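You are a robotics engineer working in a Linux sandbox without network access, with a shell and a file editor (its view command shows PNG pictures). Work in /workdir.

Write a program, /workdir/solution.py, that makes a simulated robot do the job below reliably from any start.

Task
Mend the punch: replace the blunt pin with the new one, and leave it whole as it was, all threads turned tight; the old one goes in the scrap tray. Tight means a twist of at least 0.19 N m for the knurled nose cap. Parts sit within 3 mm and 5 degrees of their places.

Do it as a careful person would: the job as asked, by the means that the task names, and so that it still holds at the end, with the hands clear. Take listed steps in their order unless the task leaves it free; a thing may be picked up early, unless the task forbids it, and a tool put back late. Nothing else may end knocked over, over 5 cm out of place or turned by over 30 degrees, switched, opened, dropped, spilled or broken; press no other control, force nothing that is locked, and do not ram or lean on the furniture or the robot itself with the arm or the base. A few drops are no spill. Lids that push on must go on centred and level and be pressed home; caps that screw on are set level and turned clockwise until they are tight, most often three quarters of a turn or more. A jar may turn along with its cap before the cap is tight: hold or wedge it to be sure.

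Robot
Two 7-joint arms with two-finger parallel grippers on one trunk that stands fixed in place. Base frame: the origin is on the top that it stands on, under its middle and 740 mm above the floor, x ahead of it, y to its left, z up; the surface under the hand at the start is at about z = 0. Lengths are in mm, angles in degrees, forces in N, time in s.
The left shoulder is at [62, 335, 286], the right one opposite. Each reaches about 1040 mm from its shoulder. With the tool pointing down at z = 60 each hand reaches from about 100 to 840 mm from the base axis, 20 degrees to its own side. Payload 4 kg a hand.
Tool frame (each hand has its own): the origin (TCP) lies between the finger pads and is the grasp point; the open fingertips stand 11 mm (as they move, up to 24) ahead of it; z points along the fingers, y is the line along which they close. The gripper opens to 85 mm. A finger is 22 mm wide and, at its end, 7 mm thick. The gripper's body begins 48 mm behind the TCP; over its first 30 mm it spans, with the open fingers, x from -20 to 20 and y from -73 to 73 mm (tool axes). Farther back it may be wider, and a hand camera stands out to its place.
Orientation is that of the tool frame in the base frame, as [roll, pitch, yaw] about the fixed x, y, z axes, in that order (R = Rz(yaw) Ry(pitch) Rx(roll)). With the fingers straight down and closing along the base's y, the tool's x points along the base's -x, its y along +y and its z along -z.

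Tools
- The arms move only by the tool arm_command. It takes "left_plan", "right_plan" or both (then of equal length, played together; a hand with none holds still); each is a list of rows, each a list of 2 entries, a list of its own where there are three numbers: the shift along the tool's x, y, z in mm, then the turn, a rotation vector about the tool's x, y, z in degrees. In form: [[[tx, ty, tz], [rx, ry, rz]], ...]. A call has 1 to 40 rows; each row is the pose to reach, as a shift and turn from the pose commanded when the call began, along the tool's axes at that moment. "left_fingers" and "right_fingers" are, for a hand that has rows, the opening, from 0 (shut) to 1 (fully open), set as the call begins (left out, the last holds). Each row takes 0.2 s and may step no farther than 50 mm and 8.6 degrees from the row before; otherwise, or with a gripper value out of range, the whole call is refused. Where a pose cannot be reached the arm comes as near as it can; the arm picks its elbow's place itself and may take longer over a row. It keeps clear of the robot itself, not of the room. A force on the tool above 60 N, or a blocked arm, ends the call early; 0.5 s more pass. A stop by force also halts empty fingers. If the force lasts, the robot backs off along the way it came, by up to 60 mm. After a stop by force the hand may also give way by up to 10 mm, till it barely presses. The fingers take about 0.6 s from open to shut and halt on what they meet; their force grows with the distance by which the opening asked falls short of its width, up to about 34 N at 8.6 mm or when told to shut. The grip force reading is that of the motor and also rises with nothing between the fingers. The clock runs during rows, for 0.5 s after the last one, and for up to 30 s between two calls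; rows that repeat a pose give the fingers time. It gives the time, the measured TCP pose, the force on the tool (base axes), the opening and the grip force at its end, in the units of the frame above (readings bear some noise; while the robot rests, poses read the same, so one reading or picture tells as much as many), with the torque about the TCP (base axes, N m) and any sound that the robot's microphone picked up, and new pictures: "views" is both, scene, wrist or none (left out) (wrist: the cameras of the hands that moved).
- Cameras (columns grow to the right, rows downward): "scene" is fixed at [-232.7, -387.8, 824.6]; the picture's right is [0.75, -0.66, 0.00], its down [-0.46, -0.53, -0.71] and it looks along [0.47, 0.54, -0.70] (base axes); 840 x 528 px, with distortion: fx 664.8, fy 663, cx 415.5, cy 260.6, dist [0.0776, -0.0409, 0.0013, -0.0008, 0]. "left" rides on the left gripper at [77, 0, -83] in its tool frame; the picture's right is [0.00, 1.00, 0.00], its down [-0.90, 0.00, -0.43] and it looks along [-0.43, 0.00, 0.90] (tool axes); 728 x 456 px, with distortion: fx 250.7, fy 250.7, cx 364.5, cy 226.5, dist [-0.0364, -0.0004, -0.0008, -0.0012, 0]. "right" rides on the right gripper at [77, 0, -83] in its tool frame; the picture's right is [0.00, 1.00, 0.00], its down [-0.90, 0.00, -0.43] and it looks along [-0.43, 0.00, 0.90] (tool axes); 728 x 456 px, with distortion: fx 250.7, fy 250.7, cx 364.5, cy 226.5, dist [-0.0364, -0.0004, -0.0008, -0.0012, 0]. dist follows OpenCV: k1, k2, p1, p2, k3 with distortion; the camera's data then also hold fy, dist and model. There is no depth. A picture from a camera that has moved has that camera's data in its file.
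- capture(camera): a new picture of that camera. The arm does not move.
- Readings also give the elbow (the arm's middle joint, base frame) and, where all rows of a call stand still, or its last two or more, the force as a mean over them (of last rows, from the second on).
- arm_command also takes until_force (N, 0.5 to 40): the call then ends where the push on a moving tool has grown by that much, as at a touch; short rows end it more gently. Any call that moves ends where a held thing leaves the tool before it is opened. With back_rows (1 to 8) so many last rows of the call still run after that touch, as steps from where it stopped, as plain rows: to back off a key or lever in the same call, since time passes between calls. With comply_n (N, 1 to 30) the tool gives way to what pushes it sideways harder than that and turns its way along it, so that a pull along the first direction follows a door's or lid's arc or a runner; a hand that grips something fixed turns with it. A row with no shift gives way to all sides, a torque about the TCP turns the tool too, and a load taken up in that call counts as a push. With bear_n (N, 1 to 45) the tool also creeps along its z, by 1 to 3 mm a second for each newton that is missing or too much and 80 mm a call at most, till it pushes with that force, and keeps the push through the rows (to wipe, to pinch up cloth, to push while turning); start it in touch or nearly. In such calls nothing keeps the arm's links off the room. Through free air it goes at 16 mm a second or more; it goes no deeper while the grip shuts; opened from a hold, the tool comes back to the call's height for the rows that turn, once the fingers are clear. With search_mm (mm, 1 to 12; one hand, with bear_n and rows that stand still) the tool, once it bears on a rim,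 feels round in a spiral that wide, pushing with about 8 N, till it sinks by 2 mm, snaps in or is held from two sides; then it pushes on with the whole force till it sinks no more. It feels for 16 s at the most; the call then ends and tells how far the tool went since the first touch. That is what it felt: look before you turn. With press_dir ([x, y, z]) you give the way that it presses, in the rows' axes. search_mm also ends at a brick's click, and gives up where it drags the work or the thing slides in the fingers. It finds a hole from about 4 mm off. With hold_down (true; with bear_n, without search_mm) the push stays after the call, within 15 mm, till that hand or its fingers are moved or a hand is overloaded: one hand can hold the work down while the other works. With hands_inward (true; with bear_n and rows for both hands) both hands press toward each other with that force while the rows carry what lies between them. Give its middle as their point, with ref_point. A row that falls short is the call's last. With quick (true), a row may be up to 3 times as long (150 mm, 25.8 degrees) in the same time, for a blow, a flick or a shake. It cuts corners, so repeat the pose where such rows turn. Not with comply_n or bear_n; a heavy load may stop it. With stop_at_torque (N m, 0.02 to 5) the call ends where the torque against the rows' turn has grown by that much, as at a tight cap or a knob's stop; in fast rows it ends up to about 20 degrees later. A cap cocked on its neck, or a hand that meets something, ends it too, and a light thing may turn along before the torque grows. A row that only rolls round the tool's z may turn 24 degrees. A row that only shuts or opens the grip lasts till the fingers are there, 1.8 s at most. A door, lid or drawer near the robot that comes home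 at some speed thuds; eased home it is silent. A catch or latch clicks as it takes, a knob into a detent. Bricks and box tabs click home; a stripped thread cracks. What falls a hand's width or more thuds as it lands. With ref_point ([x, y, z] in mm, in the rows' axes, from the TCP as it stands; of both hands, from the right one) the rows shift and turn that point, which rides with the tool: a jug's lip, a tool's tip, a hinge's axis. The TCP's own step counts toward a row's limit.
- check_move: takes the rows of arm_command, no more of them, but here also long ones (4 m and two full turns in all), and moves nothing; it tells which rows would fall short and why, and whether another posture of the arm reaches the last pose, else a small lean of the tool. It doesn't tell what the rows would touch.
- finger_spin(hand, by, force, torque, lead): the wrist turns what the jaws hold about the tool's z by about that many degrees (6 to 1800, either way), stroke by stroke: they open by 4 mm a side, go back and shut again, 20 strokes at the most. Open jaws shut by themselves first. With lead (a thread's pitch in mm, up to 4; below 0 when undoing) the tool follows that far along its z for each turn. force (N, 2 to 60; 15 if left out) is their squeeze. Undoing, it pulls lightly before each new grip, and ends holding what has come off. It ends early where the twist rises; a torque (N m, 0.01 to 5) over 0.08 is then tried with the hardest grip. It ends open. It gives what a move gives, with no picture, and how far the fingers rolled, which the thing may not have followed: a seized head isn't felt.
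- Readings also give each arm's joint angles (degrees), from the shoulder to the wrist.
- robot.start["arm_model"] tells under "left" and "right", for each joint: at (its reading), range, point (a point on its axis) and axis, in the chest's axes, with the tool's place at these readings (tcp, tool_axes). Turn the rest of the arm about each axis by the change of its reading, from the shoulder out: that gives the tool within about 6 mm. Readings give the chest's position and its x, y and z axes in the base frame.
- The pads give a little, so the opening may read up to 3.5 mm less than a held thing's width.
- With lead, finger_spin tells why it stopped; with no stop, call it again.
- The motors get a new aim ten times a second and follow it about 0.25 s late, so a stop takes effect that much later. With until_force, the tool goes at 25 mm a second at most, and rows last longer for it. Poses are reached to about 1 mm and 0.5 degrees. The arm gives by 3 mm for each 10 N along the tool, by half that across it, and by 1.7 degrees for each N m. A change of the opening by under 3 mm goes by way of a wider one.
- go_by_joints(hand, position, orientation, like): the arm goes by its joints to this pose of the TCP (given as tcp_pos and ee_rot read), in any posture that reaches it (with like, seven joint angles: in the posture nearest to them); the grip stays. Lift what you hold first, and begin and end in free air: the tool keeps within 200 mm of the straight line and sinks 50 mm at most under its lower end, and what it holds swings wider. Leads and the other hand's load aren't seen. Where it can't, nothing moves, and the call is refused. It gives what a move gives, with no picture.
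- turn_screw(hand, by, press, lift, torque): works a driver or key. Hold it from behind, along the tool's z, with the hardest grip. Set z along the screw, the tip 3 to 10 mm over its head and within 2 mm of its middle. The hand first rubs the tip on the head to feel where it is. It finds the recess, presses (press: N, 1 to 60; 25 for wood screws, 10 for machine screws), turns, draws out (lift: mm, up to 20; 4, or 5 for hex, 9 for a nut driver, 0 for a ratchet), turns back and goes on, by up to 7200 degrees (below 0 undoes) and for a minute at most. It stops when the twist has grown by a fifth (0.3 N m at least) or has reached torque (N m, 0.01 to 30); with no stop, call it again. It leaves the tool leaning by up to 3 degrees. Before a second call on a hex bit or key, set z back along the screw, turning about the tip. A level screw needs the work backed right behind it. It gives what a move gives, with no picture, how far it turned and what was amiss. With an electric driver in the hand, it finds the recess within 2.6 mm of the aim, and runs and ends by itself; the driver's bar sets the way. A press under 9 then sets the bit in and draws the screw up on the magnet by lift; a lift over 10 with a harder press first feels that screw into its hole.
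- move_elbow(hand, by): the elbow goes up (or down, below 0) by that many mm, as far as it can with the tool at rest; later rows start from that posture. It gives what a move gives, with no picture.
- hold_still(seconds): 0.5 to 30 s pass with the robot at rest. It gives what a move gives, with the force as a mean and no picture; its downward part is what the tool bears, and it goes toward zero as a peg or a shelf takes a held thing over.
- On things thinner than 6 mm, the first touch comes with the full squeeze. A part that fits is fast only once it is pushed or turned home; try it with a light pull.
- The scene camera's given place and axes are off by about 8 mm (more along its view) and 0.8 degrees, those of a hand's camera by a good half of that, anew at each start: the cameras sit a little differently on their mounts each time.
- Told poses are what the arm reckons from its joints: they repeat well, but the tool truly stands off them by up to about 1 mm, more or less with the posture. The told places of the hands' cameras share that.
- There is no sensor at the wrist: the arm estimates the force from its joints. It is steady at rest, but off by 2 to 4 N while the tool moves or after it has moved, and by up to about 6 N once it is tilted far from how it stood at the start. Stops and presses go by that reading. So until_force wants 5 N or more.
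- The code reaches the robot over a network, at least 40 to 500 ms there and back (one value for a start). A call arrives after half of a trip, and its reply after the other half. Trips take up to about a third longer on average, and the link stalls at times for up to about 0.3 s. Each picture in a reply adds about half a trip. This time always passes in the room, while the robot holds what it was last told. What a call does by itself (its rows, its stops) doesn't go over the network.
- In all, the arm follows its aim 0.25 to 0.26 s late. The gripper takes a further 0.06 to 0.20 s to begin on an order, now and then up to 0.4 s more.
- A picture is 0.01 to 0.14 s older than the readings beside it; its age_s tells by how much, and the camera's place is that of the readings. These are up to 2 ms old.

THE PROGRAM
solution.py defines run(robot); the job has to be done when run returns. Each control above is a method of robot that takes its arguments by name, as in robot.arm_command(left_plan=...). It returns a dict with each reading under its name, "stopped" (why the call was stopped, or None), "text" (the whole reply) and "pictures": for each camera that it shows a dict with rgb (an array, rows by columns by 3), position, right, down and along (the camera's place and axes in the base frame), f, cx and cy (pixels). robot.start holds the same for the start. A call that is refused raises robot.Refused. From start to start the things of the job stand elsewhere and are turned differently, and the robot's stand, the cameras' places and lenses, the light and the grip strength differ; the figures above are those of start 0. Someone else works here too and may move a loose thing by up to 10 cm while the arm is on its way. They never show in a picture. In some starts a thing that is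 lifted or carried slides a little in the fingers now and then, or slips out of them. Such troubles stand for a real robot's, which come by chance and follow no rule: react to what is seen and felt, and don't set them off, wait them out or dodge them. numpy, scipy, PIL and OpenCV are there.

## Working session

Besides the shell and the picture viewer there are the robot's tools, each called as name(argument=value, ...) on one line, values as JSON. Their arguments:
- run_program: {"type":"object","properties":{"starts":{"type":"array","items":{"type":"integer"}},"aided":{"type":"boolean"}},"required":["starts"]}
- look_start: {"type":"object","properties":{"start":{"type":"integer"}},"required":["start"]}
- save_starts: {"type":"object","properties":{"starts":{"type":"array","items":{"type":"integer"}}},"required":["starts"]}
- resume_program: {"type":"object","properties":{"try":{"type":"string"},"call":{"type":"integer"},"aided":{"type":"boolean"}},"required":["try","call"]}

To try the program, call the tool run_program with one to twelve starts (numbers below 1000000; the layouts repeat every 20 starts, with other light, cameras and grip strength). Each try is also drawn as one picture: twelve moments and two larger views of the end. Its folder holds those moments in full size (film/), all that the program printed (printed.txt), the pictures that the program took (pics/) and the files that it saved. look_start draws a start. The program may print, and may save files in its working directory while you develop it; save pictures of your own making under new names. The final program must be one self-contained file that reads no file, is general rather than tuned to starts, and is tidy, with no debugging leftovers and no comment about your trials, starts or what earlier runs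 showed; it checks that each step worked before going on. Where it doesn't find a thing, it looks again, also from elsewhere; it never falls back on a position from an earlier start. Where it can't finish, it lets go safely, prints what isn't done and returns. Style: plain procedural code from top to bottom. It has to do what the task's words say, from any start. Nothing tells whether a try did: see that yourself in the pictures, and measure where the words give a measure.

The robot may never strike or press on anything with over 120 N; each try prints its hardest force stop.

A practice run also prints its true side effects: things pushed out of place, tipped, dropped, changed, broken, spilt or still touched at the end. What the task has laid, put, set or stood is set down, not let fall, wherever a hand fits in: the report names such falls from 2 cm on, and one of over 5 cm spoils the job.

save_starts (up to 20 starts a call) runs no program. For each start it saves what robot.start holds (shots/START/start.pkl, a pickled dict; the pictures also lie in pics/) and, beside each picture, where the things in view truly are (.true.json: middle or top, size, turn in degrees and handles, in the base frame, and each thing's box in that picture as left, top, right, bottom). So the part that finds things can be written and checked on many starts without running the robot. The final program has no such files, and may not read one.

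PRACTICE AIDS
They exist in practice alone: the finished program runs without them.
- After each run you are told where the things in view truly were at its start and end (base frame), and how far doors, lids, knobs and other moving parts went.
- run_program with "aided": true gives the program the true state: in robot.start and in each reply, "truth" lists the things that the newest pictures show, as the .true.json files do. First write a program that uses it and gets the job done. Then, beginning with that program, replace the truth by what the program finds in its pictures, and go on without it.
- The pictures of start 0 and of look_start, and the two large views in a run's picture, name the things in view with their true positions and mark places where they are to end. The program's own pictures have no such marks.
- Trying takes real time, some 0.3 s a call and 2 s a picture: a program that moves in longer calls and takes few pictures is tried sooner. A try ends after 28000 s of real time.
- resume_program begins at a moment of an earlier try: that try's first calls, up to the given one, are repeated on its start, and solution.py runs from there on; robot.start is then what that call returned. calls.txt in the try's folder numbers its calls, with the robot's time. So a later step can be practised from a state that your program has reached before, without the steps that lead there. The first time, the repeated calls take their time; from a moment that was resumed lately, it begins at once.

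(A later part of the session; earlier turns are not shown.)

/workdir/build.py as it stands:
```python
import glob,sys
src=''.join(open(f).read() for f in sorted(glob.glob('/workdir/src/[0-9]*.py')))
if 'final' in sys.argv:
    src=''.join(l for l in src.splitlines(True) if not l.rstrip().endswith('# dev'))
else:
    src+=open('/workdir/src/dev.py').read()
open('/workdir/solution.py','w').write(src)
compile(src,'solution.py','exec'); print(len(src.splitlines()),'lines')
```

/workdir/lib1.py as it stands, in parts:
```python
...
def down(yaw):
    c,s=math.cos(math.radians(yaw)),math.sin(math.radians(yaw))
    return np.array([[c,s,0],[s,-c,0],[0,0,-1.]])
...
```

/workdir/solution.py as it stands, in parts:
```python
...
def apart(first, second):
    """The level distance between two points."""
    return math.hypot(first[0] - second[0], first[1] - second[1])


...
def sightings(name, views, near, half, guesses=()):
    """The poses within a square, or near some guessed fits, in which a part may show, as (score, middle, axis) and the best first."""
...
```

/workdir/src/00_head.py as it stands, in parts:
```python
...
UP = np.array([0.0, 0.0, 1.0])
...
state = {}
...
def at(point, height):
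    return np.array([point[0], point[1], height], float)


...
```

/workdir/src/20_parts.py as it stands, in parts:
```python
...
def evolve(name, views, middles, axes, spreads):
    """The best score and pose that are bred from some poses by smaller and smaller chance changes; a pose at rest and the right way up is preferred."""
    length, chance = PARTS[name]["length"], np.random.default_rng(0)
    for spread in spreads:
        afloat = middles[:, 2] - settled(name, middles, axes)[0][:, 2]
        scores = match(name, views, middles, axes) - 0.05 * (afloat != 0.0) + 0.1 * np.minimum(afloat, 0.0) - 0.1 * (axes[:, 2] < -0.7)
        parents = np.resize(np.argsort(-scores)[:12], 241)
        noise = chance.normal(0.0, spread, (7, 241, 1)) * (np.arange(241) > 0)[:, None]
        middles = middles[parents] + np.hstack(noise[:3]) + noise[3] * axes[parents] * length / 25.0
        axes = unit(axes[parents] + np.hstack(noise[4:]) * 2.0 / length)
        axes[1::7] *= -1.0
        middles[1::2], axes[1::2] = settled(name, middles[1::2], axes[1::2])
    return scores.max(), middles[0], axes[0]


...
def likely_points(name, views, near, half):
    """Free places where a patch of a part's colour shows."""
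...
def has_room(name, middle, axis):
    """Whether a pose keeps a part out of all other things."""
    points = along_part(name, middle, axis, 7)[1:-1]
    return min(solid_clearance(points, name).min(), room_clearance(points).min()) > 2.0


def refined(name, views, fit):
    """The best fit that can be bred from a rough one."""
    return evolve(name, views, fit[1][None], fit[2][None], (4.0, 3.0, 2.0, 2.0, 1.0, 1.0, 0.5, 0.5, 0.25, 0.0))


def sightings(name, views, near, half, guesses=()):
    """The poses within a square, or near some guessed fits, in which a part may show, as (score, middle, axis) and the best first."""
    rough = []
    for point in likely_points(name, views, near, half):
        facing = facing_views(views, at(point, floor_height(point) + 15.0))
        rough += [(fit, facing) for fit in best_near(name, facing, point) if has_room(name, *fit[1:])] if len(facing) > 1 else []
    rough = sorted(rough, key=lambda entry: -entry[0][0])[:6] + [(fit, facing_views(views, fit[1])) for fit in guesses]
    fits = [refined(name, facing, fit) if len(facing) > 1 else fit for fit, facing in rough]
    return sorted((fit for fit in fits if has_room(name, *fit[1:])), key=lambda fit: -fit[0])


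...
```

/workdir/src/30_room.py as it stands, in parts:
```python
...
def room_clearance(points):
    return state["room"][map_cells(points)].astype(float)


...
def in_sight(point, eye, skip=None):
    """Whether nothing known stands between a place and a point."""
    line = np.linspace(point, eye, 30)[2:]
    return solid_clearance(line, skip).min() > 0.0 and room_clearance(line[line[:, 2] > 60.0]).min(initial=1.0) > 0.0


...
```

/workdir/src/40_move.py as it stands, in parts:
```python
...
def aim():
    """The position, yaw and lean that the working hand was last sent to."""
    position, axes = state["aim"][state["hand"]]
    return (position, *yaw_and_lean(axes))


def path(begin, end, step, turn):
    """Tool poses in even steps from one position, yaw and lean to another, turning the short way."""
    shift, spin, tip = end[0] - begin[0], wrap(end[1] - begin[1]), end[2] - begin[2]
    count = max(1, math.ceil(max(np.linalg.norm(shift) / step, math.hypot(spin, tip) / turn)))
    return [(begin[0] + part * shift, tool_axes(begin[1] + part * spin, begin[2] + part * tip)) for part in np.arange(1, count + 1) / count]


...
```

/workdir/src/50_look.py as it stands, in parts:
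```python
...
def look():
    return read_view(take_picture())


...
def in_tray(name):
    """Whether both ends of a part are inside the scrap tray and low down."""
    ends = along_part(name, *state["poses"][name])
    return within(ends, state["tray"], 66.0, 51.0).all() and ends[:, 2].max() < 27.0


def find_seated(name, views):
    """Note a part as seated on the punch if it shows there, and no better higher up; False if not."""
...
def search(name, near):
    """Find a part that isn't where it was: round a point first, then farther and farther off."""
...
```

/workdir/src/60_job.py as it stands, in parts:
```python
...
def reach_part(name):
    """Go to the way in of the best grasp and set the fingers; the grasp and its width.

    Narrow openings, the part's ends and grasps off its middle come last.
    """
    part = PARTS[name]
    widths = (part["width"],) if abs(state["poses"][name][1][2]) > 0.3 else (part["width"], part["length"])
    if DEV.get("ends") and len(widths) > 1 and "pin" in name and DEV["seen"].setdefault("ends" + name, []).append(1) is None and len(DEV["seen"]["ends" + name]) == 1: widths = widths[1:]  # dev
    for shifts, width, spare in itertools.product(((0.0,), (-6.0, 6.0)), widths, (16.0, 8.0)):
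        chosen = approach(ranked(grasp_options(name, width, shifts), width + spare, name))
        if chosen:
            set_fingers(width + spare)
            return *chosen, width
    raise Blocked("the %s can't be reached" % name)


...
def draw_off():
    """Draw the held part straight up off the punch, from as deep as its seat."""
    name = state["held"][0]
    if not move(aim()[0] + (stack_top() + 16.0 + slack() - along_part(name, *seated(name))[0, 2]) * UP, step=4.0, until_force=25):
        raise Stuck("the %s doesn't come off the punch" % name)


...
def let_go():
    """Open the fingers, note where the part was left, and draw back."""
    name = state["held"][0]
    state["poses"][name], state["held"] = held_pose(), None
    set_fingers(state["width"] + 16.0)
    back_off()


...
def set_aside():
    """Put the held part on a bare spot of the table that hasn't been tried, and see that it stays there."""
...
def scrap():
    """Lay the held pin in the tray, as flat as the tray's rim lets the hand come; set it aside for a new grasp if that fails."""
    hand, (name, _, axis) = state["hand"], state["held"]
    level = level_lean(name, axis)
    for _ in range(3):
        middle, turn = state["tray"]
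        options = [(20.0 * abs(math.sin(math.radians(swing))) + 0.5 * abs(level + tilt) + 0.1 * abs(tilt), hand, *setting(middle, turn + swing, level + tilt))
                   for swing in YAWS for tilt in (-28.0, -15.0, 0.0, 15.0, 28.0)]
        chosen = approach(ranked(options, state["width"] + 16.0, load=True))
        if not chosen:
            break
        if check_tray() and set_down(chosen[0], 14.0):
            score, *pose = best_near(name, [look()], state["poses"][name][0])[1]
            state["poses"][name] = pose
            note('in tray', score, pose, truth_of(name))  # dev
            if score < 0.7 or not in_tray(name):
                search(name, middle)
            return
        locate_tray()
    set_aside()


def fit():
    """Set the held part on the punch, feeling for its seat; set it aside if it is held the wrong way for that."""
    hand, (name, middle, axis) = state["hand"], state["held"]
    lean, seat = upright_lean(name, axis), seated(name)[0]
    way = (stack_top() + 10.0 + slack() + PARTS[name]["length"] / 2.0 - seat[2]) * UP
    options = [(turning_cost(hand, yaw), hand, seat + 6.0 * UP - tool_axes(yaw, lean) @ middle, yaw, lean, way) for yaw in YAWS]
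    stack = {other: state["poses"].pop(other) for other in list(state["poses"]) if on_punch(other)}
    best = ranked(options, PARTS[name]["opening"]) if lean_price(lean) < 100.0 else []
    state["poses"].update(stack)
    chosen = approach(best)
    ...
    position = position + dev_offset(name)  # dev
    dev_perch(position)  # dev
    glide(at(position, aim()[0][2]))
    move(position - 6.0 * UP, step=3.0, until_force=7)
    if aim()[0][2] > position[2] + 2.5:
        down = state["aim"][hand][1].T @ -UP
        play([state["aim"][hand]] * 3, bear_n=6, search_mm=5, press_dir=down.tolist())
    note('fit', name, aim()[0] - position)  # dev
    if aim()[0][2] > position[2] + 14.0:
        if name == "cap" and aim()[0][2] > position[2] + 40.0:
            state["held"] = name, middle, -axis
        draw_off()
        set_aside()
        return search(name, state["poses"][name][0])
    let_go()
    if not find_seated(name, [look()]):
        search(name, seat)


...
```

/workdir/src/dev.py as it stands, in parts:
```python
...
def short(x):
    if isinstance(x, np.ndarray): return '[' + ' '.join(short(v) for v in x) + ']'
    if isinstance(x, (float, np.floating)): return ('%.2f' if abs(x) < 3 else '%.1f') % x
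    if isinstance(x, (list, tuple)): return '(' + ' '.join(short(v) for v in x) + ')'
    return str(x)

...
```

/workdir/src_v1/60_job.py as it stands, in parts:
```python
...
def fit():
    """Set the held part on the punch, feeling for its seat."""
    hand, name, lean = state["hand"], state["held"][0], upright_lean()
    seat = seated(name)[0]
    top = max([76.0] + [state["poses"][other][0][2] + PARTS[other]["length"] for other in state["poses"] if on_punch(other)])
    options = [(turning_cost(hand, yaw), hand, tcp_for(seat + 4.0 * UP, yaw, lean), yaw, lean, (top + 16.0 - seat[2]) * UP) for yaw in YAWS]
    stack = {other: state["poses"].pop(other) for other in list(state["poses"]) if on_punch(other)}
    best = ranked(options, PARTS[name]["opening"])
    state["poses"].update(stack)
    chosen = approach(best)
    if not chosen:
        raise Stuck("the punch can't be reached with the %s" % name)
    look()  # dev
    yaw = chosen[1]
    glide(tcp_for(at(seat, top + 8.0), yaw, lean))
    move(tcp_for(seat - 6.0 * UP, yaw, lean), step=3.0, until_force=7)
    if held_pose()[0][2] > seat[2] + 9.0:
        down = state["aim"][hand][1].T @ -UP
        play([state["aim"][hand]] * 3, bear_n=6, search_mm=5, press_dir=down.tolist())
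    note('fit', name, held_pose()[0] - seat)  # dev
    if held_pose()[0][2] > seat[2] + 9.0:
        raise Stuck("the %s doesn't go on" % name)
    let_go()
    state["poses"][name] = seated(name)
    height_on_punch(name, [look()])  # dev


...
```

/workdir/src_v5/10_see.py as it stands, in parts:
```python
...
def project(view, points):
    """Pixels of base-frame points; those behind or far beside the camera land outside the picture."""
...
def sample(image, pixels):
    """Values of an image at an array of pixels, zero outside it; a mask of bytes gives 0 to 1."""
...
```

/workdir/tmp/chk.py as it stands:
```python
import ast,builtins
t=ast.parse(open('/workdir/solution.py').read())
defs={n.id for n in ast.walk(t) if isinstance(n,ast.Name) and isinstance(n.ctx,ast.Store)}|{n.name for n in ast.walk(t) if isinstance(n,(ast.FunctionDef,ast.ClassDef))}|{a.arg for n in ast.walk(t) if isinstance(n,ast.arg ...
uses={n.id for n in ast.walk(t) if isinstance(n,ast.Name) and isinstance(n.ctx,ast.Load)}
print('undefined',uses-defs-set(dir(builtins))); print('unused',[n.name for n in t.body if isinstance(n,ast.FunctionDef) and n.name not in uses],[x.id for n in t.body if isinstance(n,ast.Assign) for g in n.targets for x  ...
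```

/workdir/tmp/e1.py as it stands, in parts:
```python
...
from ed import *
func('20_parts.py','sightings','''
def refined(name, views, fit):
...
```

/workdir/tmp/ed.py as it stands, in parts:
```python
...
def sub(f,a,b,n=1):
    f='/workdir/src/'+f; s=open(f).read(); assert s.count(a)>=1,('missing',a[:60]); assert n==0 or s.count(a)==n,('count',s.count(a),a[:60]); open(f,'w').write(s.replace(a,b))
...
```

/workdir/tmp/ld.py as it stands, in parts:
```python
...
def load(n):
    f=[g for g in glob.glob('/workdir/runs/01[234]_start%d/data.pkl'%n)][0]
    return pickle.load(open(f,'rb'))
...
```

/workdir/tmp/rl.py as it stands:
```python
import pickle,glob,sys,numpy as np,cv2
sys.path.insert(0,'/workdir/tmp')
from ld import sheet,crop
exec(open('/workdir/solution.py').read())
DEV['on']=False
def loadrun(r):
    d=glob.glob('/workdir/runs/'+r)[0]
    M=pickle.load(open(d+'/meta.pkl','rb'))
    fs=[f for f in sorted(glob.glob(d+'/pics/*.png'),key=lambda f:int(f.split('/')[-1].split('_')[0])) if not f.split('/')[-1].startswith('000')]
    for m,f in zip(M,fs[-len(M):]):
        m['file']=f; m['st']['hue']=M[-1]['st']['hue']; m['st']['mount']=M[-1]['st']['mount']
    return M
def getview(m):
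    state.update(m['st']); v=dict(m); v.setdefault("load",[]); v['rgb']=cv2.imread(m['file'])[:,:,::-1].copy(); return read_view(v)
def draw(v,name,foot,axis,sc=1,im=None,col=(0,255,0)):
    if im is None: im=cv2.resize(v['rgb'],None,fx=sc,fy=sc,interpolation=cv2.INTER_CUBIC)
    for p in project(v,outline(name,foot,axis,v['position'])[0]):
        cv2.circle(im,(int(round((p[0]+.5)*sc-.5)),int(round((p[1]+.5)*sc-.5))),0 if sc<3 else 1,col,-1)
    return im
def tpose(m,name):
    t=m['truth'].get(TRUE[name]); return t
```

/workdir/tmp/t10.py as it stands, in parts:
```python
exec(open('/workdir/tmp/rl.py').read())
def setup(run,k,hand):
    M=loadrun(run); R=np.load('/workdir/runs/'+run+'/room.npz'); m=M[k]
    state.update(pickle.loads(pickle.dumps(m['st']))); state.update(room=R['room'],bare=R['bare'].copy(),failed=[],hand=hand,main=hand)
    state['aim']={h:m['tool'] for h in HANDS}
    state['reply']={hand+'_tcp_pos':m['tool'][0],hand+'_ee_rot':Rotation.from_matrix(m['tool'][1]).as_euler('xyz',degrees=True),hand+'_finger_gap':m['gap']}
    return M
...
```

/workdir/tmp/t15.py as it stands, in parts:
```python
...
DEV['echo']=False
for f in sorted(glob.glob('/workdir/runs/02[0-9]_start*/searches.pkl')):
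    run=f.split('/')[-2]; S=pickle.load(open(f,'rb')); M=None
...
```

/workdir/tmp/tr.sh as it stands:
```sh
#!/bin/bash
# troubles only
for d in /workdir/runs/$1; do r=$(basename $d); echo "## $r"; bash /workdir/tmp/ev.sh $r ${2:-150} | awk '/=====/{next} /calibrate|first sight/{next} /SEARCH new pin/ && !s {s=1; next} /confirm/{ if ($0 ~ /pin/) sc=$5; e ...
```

```bash
cd /workdir && sed -i 's/widths = widths\[1:\]  # dev/widths = widths[::-1]  # dev/' src/60_job.py && for s in 400 401 402 405 406 407 408 410 411; do bash tmp/tr.sh 037_start$s 150 | grep -v "posture\|edges"; grep -h "left_fingers': 0.0\|right_fingers': 0.0" runs/037_start$s/log.txt | grep " g 7[0-9]\| g 8[0-9]" | cut -c1-130; done
```

```text
## 037_start400
215 INJECTED drop bush [303.4 148.4 161.2]
215 DROPPED bush [303.4 148.4 161.2]
230 SEARCH bush [303.4 148.4 0.00] (18 19 20) ((366.0 101.0 8.0) 0 -86.0)
230 sighting bush (1.21 [364.8 102.3 8.0] [0.00 0.00 1.00]) TRUE [366.0, 101.0, 8.0] tilt 0
262   closer bush (1.28 [364.7 101.9 8.0] [0.00 0.00 1.00]) TRUE [366.0, 101.0, 8.0] tilt 0
280 INJECTED drop spring [202.5 81.3 146.6]
280 DROPPED spring [202.5 81.3 146.6]
297 SEARCH spring [202.5 81.3 0.00] (24 25 26) ((203.0 80.0 91.0) 0 -89.0)
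383 INJECTED drop new pin [110.8 65.7 116.0]
383 DROPPED new pin [110.8 65.7 116.0]
400 SEARCH new pin [110.8 65.7 0.00] (32 33 34) ((110.0 81.0 40.0) 0 -85.0)
400 sighting new pin (0.91 [108.5 82.2 40.0] [0.00 0.00 1.00]) TRUE [110.0, 81.0, 40.0] tilt 0
445 on punch new pin 0.37 2.00 TRUE [203.0, 80.0, 97.0] tilt 0
536 INJECTED drop cap [326.0 57.9 221.9]
536 DROPPED cap [326.0 57.9 221.9]
563 SEARCH cap [326.0 57.9 0.00] (45 46 47) ((362.0 63.0 19.0) 90 98.0)
563 sighting cap (1.47 [361.3 64.5 18.5] [0.99 0.14 0.00]) TRUE [362.0, 63.0, 19.0] tilt 90
690 fit cap [1.62 0.08 4.3]
## 037_start401
211 INJECTED drop bush [303.4 -120.0 158.6]
211 DROPPED bush [303.4 -120.0 158.6]
227 SEARCH bush [303.4 -120.0 0.00] (18 19 20) ((353.0 -147.0 8.0) 180 28.0)
227 sighting bush (1.31 [353.5 -147.2 8.0] [0.00 0.00 1.00]) TRUE [353.0, -147.0, 8.0] tilt 180
248 DROPPED spring [329.7 105.1 162.5]
264 SEARCH spring [329.7 105.1 0.00] (21 22 23) ((307.0 77.0 10.0) 90 -31.0)
264 sighting spring (1.13 [307.4 76.6 10.5] [-0.49 -0.87 0.00]) TRUE [307.0, 77.0, 10.0] tilt 90
357 INJECTED drop spring [287.3 95.6 198.0]
357 DROPPED spring [287.3 95.6 198.0]
376 SEARCH spring [287.3 95.6 0.00] (30 31 32) ((414.0 298.0 10.0) 90 -96.0)
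392 SEARCH spring [153.8 -20.1 0.00] (33 34 35) None
392 on punch spring -0.12 -3.0 
392 askew spring 0.30 [146.1 -24.5 46.5] [-0.89 -0.45 0.00] 
411 SEARCH spring [153.8 209.9 0.00] (36 37 38) ((414.0 298.0 10.0) 90 -96.0)
448 SEARCH spring [153.8 -250.1 0.00] (39 40 41) ((414.0 298.0 10.0) 90 -96.0)
474 SEARCH spring [383.8 -20.1 0.00] (42 43 44) ((414.0 298.0 10.0) 90 -96.0)
492 SEARCH spring [316.4 -182.7 0.00] (45 46 47) ((414.0 298.0 10.0) 90 -96.0)
513 SEARCH spring [-8.8 142.6 0.00] (48 49 50) None
547 SEARCH spring [-8.8 -182.7 0.00] (51 52 53) ((414.0 298.0 10.0) 90 -96.0)
568 SEARCH spring [153.8 439.9 0.00] (54 55) ((414.0 298.0 10.0) 90 -96.0)
626 SEARCH spring [153.8 -480.1 0.00] (62 63 64) None
641 SEARCH spring [613.8 -20.1 0.00] () None
655 SEARCH spring [479.1 305.2 0.00] (65 66 67) ((414.0 298.0 10.0) 90 -96.0)
655 sighting spring (1.18 [414.1 297.6 10.9] [-0.99 0.10 0.14]) TRUE [414.0, 298.0, 10.0] tilt 90
746 SEARCH spring [329.6 157.0 0.00] (72 73 74) ((274.0 126.0 10.0) 90 132.0)
746 sighting spring (1.07 [274.1 125.6 10.5] [-0.74 -0.67 0.00]) TRUE [274.0, 126.0, 10.0] tilt 90
838 INJECTED drop cap [278.7 4.0 122.0]
838 DROPPED cap [278.7 4.0 122.0]
855 SEARCH cap [278.7 4.0 0.00] (82 83 84) ((281.0 0.00 29.0) 0 75.0)
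855 sighting cap (1.26 [280.9 -0.01 29.0] [0.00 0.00 1.00]) TRUE [281.0, 0.0, 29.0] tilt 0
894 fit cap [-0.51 0.13 3.8]
## 037_start402
228 INJECTED drop bush [353.6 -144.7 160.2]
228 DROPPED bush [353.6 -144.7 160.2]
243 SEARCH bush [353.6 -144.7 0.00] (18 19 20) ((272.0 -95.0 11.0) 90 -101.0)
243 sighting bush (1.13 [271.8 -94.3 10.9] [-0.99 0.16 0.05]) TRUE [272.0, -95.0, 11.0] tilt 90
263   closer bush (1.08 [272.0 -94.5 11.0] [-0.98 0.18 0.00]) TRUE [272.0, -95.0, 11.0] tilt 90
366 INJECTED drop new pin [234.8 77.6 160.6]
366 DROPPED new pin [234.8 77.6 160.6]
399 SEARCH new pin [234.8 77.6 0.00] (29 30 31) ((139.0 94.0 9.0) 95 6.0)
399 sighting new pin (0.87 [138.6 94.4 8.7] [0.01 -1.00 -0.10]) TRUE [139.0, 94.0, 9.0] tilt 95
422   closer new pin (0.78 [138.4 94.6 8.7] [0.02 -1.00 -0.10]) TRUE [139.0, 94.0, 9.0] tilt 95
680 INJECTED drop cap [329.0 -19.8 221.6]
680 DROPPED cap [329.0 -19.8 221.6]
697 SEARCH cap [329.0 -19.8 0.00] (54 55 56) ((322.0 -11.0 29.0) 0 46.0)
697 sighting cap (1.05 [321.9 -10.4 29.0] [0.00 0.00 1.00]) TRUE [322.0, -11.0, 29.0] tilt 0
482/29   mv r [140.2 94.9 14.7] [1 0] e [0.41 -0.41 -0.06] F [-0.60 -0.40 0.40] Tz 0.00 g 80.1 j [75 42 -6 109 8 29 -85] {'right_f
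## 037_start405
196 INJECTED drop bush [378.0 205.6 159.6]
196 DROPPED bush [378.0 205.6 159.6]
208 SEARCH bush [378.0 205.6 0.00] (18 19 20) ((391.0 208.0 8.0) 0 -93.0)
208 sighting bush (1.33 [390.3 207.6 8.0] [0.00 0.00 1.00]) TRUE [391.0, 208.0, 8.0] tilt 0
256 DROPPED old pin [201.6 130.4 141.4]
275 SEARCH old pin [201.6 130.4 0.00] (23 24 25) ((203.0 130.0 97.0) 0 -82.0)
424 INJECTED drop cap [327.1 79.9 221.8]
424 DROPPED cap [327.1 79.9 221.8]
440 SEARCH cap [327.1 79.9 0.00] (38 39 40) ((445.0 252.0 19.0) 90 146.0)
440 sighting cap (1.35 [444.2 252.4 18.5] [0.57 0.82 0.00]) TRUE [445.0, 252.0, 19.0] tilt 90
464   closer cap (1.43 [444.4 252.1 18.5] [-0.56 -0.83 0.00]) TRUE [445.0, 252.0, 19.0] tilt 90
514 DROPPED cap [372.8 186.1 180.2]
538 SEARCH cap [372.8 186.1 0.00] (45 46 47) ((118.0 247.0 19.0) 90 -99.0)
538 sighting cap (1.38 [117.6 246.7 18.5] [-0.99 0.16 0.00]) TRUE [118.0, 247.0, 19.0] tilt 90
589   closer cap (1.38 [117.6 246.7 18.5] [-0.99 0.16 0.00]) TRUE [118.0, 247.0, 19.0] tilt 90
## 037_start406
212 INJECTED drop bush [378.3 -70.5 100.9]
212 DROPPED bush [378.3 -70.5 100.9]
236 SEARCH bush [378.3 -70.5 0.00] (18 19 20) ((380.0 -74.0 8.0) 0 -86.0)
236 sighting bush (1.23 [379.4 -74.9 8.0] [0.00 0.00 1.00]) TRUE [380.0, -74.0, 8.0] tilt 0
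353 INJECTED drop spring [351.8 177.2 163.5]
353 DROPPED spring [351.8 177.2 163.5]
370 SEARCH spring [351.8 177.2 0.00] (29 30 31) ((358.0 145.0 10.0) 90 9.0)
370 sighting spring (1.17 [356.9 145.0 10.5] [-0.16 0.99 0.00]) TRUE [358.0, 145.0, 10.0] tilt 90
557 INJECTED drop cap [326.9 53.4 121.7]
557 DROPPED cap [326.9 53.4 121.7]
572 SEARCH cap [326.9 53.4 0.00] (48 49 50) ((333.0 29.0 19.0) 90 13.0)
572 sighting cap (1.24 [332.2 28.6 18.5] [0.21 -0.98 0.00]) TRUE [333.0, 29.0, 19.0] tilt 90
592 DROPPED cap [344.3 -29.8 110.0]
612 SEARCH cap [344.3 -29.8 0.00] (52 53 54) ((322.0 31.0 19.0) 90 11.0)
612 sighting cap (1.28 [321.6 29.8 18.5] [0.19 -0.98 0.00]) TRUE [322.0, 31.0, 19.0] tilt 90
## 037_start407
260 INJECTED drop spring [378.2 279.2 163.1]
260 DROPPED spring [378.2 279.2 163.1]
276 SEARCH spring [378.2 279.2 0.00] (20 21 22) ((336.0 242.0 10.0) 90 -52.0)
276 sighting spring (1.17 [335.6 241.7 10.5] [-0.80 -0.60 0.00]) TRUE [336.0, 242.0, 10.0] tilt 90
301 INJECTED drop old pin [228.8 -5.3 146.4]
301 DROPPED old pin [228.8 -5.3 146.4]
316 SEARCH old pin [228.8 -5.3 0.00] (23 24 25) ((163.0 20.0 9.0) 95 92.0)
316 sighting old pin (1.28 [164.4 19.6 8.7] [-0.98 0.16 -0.10]) TRUE [163.0, 20.0, 9.0] tilt 95
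333/23   mv l [164.1 19.6 15.1] [-99 0] e [0.24 0.49 0.14] F [-1.50 0.80 0.70] Tz 0.09 g 79.2 j [76 36 6 129 -13 16 41] {'left_fin
## 037_start408
182 INJECTED drop cap [277.6 -70.6 121.5]
182 DROPPED cap [277.6 -70.6 121.5]
195 SEARCH cap [277.6 -70.6 0.00] (16 17 18) ((297.0 -23.0 19.0) 90 80.0)
195 sighting cap (1.18 [297.5 -24.1 18.5] [0.99 -0.17 0.00]) TRUE [297.0, -23.0, 19.0] tilt 90
216 INJECTED drop bush [276.8 -145.6 100.1]
216 DROPPED bush [276.8 -145.6 100.1]
248 SEARCH bush [276.8 -145.6 0.00] (19 20 21) ((277.0 -147.0 8.0) 0 -103.0)
248 sighting bush (1.16 [276.8 -147.1 8.0] [0.00 0.00 1.00]) TRUE [277.0, -147.0, 8.0] tilt 0
269 INJECTED drop spring [283.5 61.0 165.2]
269 DROPPED spring [283.5 61.0 165.2]
286 SEARCH spring [283.5 61.0 0.00] (22 23 24) ((242.0 -9.0 10.0) 90 -110.0)
286 sighting spring (0.99 [241.4 -9.0 10.5] [-0.92 0.40 0.00]) TRUE [242.0, -9.0, 10.0] tilt 90
305   closer spring (1.14 [242.4 -9.6 11.7] [0.91 -0.35 -0.24]) TRUE [242.0, -9.0, 10.0] tilt 90
368 SEARCH cap [297.5 -24.1 0.00] (31 32 33) ((308.0 37.0 19.0) 90 -99.0)
368 sighting cap (1.16 [308.0 36.1 18.5] [-0.99 0.15 0.00]) TRUE [308.0, 37.0, 19.0] tilt 90
401 on punch new pin 0.45 2.00 TRUE [153.0, -70.0, 97.0] tilt 0
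456 fit spring [-2.58 -0.39 37.3]
509 SEARCH spring [302.1 154.7 0.00] (41 42 43) ((303.0 155.0 11.0) 0 -92.0)
509 sighting spring (1.19 [302.9 154.9 11.0] [0.00 0.00 1.00]) TRUE [303.0, 155.0, 11.0] tilt 0
673 fit cap [-1.06 5.6 48.0]
738 SEARCH cap [280.8 -20.5 0.00] (60 61 62) ((280.0 -20.0 19.0) 90 180.0)
738 sighting cap (1.31 [281.5 -20.2 18.5] [0.01 1.00 0.00]) TRUE [280.0, -20.0, 19.0] tilt 90
797 fit cap [-3.4 2.59 50.4]
844 SEARCH cap [282.7 27.2 0.00] (67 68 69) ((282.0 28.0 19.0) 90 180.0)
844 sighting cap (1.32 [283.0 27.3 18.5] [0.01 1.00 0.00]) TRUE [282.0, 28.0, 19.0] tilt 90
903 fit cap [-1.36 2.01 50.0]
944 SEARCH cap [186.1 55.7 0.00] (74 75 76) ((185.0 56.0 19.0) 90 -135.0)
944 sighting cap (1.42 [185.6 55.8 18.5] [0.70 -0.71 0.00]) TRUE [185.0, 56.0, 19.0] tilt 90
## 037_start410
338 INJECTED drop bush [301.5 -196.2 100.7]
338 DROPPED bush [301.5 -196.2 100.7]
353 SEARCH bush [301.5 -196.2 0.00] (31 32 33) ((247.0 -118.0 8.0) 180 158.0)
353 sighting bush (1.25 [246.9 -118.4 8.0] [0.00 0.00 1.00]) TRUE [247.0, -118.0, 8.0] tilt 180
368   closer bush (1.28 [247.1 -117.9 8.0] [0.00 0.00 1.00]) TRUE [247.0, -118.0, 8.0] tilt 180
410 INJECTED drop cap [277.0 27.1 221.8]
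410 DROPPED cap [277.0 27.1 221.8]
433 SEARCH cap [277.0 27.1 0.00] (41 42 43) ((284.0 1.00 19.0) 90 9.0)
433 sighting cap (1.24 [284.3 1.10 18.5] [-0.16 0.99 0.00]) TRUE [284.0, 1.0, 19.0] tilt 90
521 fit cap [-4.5 1.18 50.0]
574 SEARCH cap [276.1 -19.3 0.00] (54 55 56) ((276.0 -20.0 19.0) 90 0.00)
574 sighting cap (1.36 [276.4 -19.1 18.5] [0.01 1.00 0.00]) TRUE [276.0, -20.0, 19.0] tilt 90
628 fit cap [-1.89 -2.80 51.0]
668 SEARCH cap [328.1 4.6 0.00] (61 62 63) ((328.0 2.00 18.0) 90 0.00)
668 sighting cap (1.25 [328.0 3.2 18.5] [-0.00 -1.00 0.00]) TRUE [328.0, 2.0, 18.0] tilt 90
## 037_start411
255 INJECTED drop spring [471.7 -97.4 134.5]
255 DROPPED spring [471.7 -97.4 134.5]
270 SEARCH spring [471.7 -97.4 0.00] (20 21 22) ((470.0 -97.0 91.0) 0 0.00)
```

```bash
cd /workdir && cat > tmp/t36.py <<'EOF'
exec(open('/workdir/tmp/t10.py').read().split("if __name__")[0])
run='037_start401'
M=setup(run,30,'left')
t=np.array([414.,298,10])
ims=[]
for idx,spot in (((30,31,32),(287,95)),((36,37,38),(154,210)),((42,43,44),(384,-20))):
    V=[getview(M[i]) for i in idx]; setup(run,idx[-1],'left')
    print(idx,[short(project(v,t[None])[0]) for v in V],[float(sample(v['free'],project(v,t[None]))[0]) for v in V],[in_sight(t+5*UP,v['position']) for v in V],room_clearance(t[None]+80*UP),room_clearance(t[None]))
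    P=likely_points('spring',V,at(spot,0),300.); print(short(P[:5]))
    ims.append(np.hstack([cv2.resize(v['rgb'],None,fx=.7,fy=.7) for v in V]))
cv2.imwrite('/workdir/tmp/o.png',np.vstack(ims)[:,:,::-1])
EOF
python tmp/t36.py
```

```text
(30, 31, 32) ['[332.7 -101.2]', '[173.0 252.0]', '[432.7 345.2]'] [0.0, 1.0, 0.0] [np.True_, np.True_, np.True_] [136.] [136.]
[[413.0 296.0 0.00]]
(36, 37, 38) ['[509.6 -74.6]', '[98.4 126.9]', '[342.8 348.0]'] [0.0, 1.0, 0.0] [np.True_, np.True_, np.True_] [136.] [136.]
[[409.0 294.0 0.00]]
(42, 43, 44) ['[231.9 -37.0]', '[185.5 252.7]', '[536.5 332.8]'] [0.0, 1.0, 0.0] [np.True_, np.True_, np.True_] [136.] [136.]
[[417.0 280.0 0.00]]
```

View /workdir/tmp/o.png

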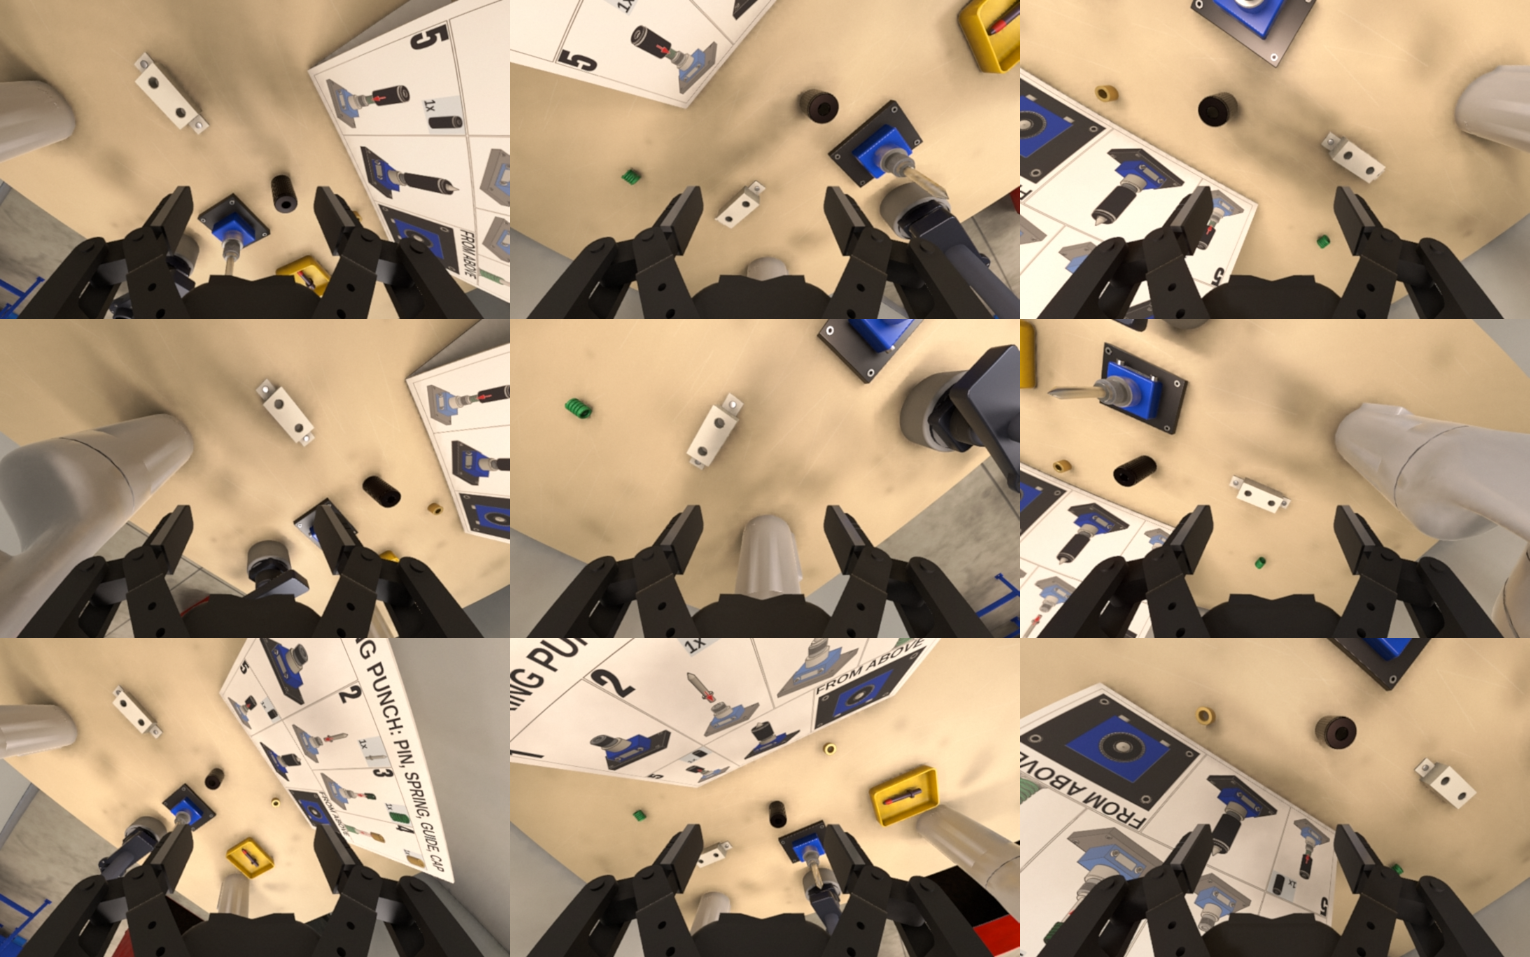

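```bash
cd /workdir && cat > tmp/e4.py <<'EOF'
import sys; sys.path.insert(0,'/workdir/tmp')
from ed import *
sub('20_parts.py','''    """The best score and pose that are bred from some poses by smaller and smaller chance changes; a pose at rest and the right way up is preferred."""''','''    """The best score and pose that are bred from some poses by smaller and smaller chance changes.

    A pose at rest and the right way up is preferred, and one view alone counts less than several.
    """''')
sub('20_parts.py','''    return scores.max(), middles[0], axes[0]''','''    return scores.max() * (1.0 if len(views) > 1 else 0.6), middles[0], axes[0]''')
sub('20_parts.py','''if has_room(name, *fit[1:])] if len(facing) > 1 else []''','''if has_room(name, *fit[1:])] if facing else []''')
sub('20_parts.py','''refined(name, facing, fit) if len(facing) > 1 else fit for''','''refined(name, facing, fit) if facing else fit for''')
sub('60_job.py','''if score < 0.7 or not in_tray(name)''','''if score < 0.42 or not in_tray(name)''')
sub('60_job.py','''    if aim()[0][2] > position[2] + 14.0:
        if name == "cap" and aim()[0][2] > position[2] + 40.0:
            state["held"] = name, middle, -axis
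        draw_off()
        set_aside()
        return search(name, state["poses"][name][0])
    let_go()
    if not find_seated(name, [look()]):
        search(name, seat)
''','''    too_high = aim()[0][2] - position[2]
    if name == "cap" and too_high > 40.0:
        state["held"] = name, middle, -axis
        draw_off()
        set_aside()
    elif too_high > 14.0:
        draw_off()
        set_aside()
        search(name, state["poses"][name][0])
    else:
        let_go()
        if not find_seated(name, [look()]):
            search(name, seat)
''')
sub('60_job.py','''    """Set the held part on the punch, feeling for its seat; set it aside if it is held the wrong way for that."""''','''    """Set the held part on the punch, feeling for its seat.

    It is set aside for a new grasp if the hand can't stand it upright or if it doesn't go on. A cap that stays very high is upside down.
    """''')
EOF
python tmp/e4.py; python build.py; ls tmp/*.py | tr '\n' ' '; grep -l "searches.pkl" tmp/*.py
```

```text
1662 lines
tmp/a.py tmp/cal.py tmp/chk.py tmp/drops.py tmp/e1.py tmp/e2.py tmp/e3.py tmp/e4.py tmp/e40.py tmp/e41.py tmp/e5.py tmp/e6.py tmp/ed.py tmp/final_029.py tmp/fk.py tmp/full.py tmp/ld.py tmp/ld2.py tmp/mont.py tmp/rl.py tmp/sol_dev.py tmp/t1.py tmp/t10.py tmp/t11.py tmp/t12.py tmp/t13.py tmp/t14.py tmp/t15.py tmp/t16.py tmp/t17.py tmp/t18.py tmp/t2.py tmp/t20.py tmp/t21.py tmp/t22.py tmp/t23.py tmp/t24.py tmp/t25.py tmp/t26.py tmp/t27.py tmp/t28.py tmp/t29.py tmp/t3.py tmp/t30.py tmp/t31.py tmp/t32.py tmp/t33.py tmp/t34.py tmp/t35.py tmp/t36.py tmp/t4.py tmp/t5.py tmp/t6.py tmp/t7.py tmp/t8.py tmp/t9.py tmp/sol_dev.py
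tmp/t15.py
tmp/t5.py
tmp/t6.py
tmp/t7.py
tmp/t8.py
```

```bash
cd /workdir && (cat src_v5/[0-6]*.py src_v5/dev.py > tmp/old_sol.py) && cat > tmp/t37.py <<'EOF'
import sys
src=open('/workdir/tmp/t10.py').read().split("if __name__")[0]
rl=open('/workdir/tmp/rl.py').read().replace('/workdir/solution.py',sys.argv[1])
exec(rl); exec(src.split('\n',1)[1])
import os
from multiprocessing import Pool
cv2.setNumThreads(1)
jobs=[]
for run in sorted(glob.glob('/workdir/runs/03[247]*')):
    if not os.path.exists(run+'/searches.pkl'): continue
    for k,s in enumerate(pickle.load(open(run+'/searches.pkl','rb'))):
        if k and s['truth'] and 0<len(s['idx'])<4 and s['truth']['centre'][2]<60: jobs.append((run.split('/')[-1],s))
def f(j):
    run,s=j; M=loadrun(run); V=[getview(M[i]) for i in s['idx']]; setup(run,s['idx'][-1],'left')
    state.update(poses=s['poses'],punch=s['punch'],tray=s['tray'])
    F=[x for x in sightings(s['name'],V,s['spot'],300.)[:2] if x[0]>=.5]
    t=np.array(s['truth']['centre'])
    return run,s['name'],s['idx'][0],round(apart(t,s['spot'])),[(round(float(x[0]),2),apart(x[1],t)<20) for x in F]
with Pool(2) as p: R=p.map(f,jobs,1)
pickle.dump(R,open(sys.argv[2],'wb'))
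print(len(R),'found',sum(any(b for a,b in r[4]) for r in R),'first',sum(bool(r[4]) and r[4][0][1] for r in R),'false looks',sum(len(list(itertools.takewhile(lambda x:not x[1],r[4]))) for r in R))
EOF
time python tmp/t37.py /workdir/tmp/old_sol.py tmp/r_old.pkl; time python tmp/t37.py /workdir/solution.py tmp/r_new.pkl; python - <<'EOF'
import pickle
A,B=[pickle.load(open('/workdir/tmp/r_%s.pkl'%n,'rb')) for n in('old','new')]
for a,b in zip(A,B):
    fa,fb=[any(y for x,y in r[4]) for r in (a,b)]
    if fa!=fb or (not fb and b[3]<300): print(a,b[4])
EOF
```

```text
131 found 87 first 87 false looks 36
131 found 98 first 96 false looks 37
('034_start297', 'old pin', 23, 34, [(0.53, False)]) [(0.53, False)]
('034_start297', 'old pin', 25, 209, [(0.65, False)]) [(0.65, False)]
('034_start304', 'new pin', 34, 285, [(0.71, False), (0.61, False)]) [(0.71, False), (0.61, False)]
('034_start304', 'new pin', 43, 292, [(0.53, False)]) [(0.53, False)]
('034_start304', 'new pin', 59, 168, []) []
('034_start304', 'new pin', 105, 264, [(0.66, False), (0.51, False)]) [(0.66, False), (0.53, True)]
('034_start304', 'new pin', 136, 313, []) [(0.8, True)]
('034_start339', 'new pin', 48, 298, []) []
('034_start339', 'new pin', 84, 178, [(0.56, False), (0.55, False)]) [(0.56, False), (0.55, False)]
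('034_start351', 'old pin', 28, 245, [(0.51, False)]) [(0.64, True), (0.61, True)]
('034_start351', 'spring', 79, 79, []) [(0.74, True), (0.61, True)]
('034_start351', 'spring', 91, 125, []) [(0.72, True), (0.61, True)]
('034_start351', 'spring', 92, 347, []) [(0.65, False), (0.59, True)]
('034_start351', 'spring', 98, 380, []) [(0.6, True)]
('037_start401', 'spring', 30, 239, []) [(0.81, True), (0.81, True)]
('037_start401', 'spring', 36, 275, []) [(0.69, True), (0.69, True)]
('037_start401', 'spring', 42, 320, []) [(0.71, True), (0.7, True)]
('037_start401', 'spring', 54, 296, []) [(0.65, True), (0.65, True)]
real	1m40.635s
user	3m16.760s
sys	0m1.381s

real	1m46.670s
user	3m29.006s
sys	0m0.963s
```

```bash
cd /workdir && echo '{"drop":0.4,"perch":0.15,"drops each":1,"skip tighten":true}' > tmp/dev.json; python tmp/chk.py; python build.py
```

```text
undefined set()
unused [] []
1662 lines
```

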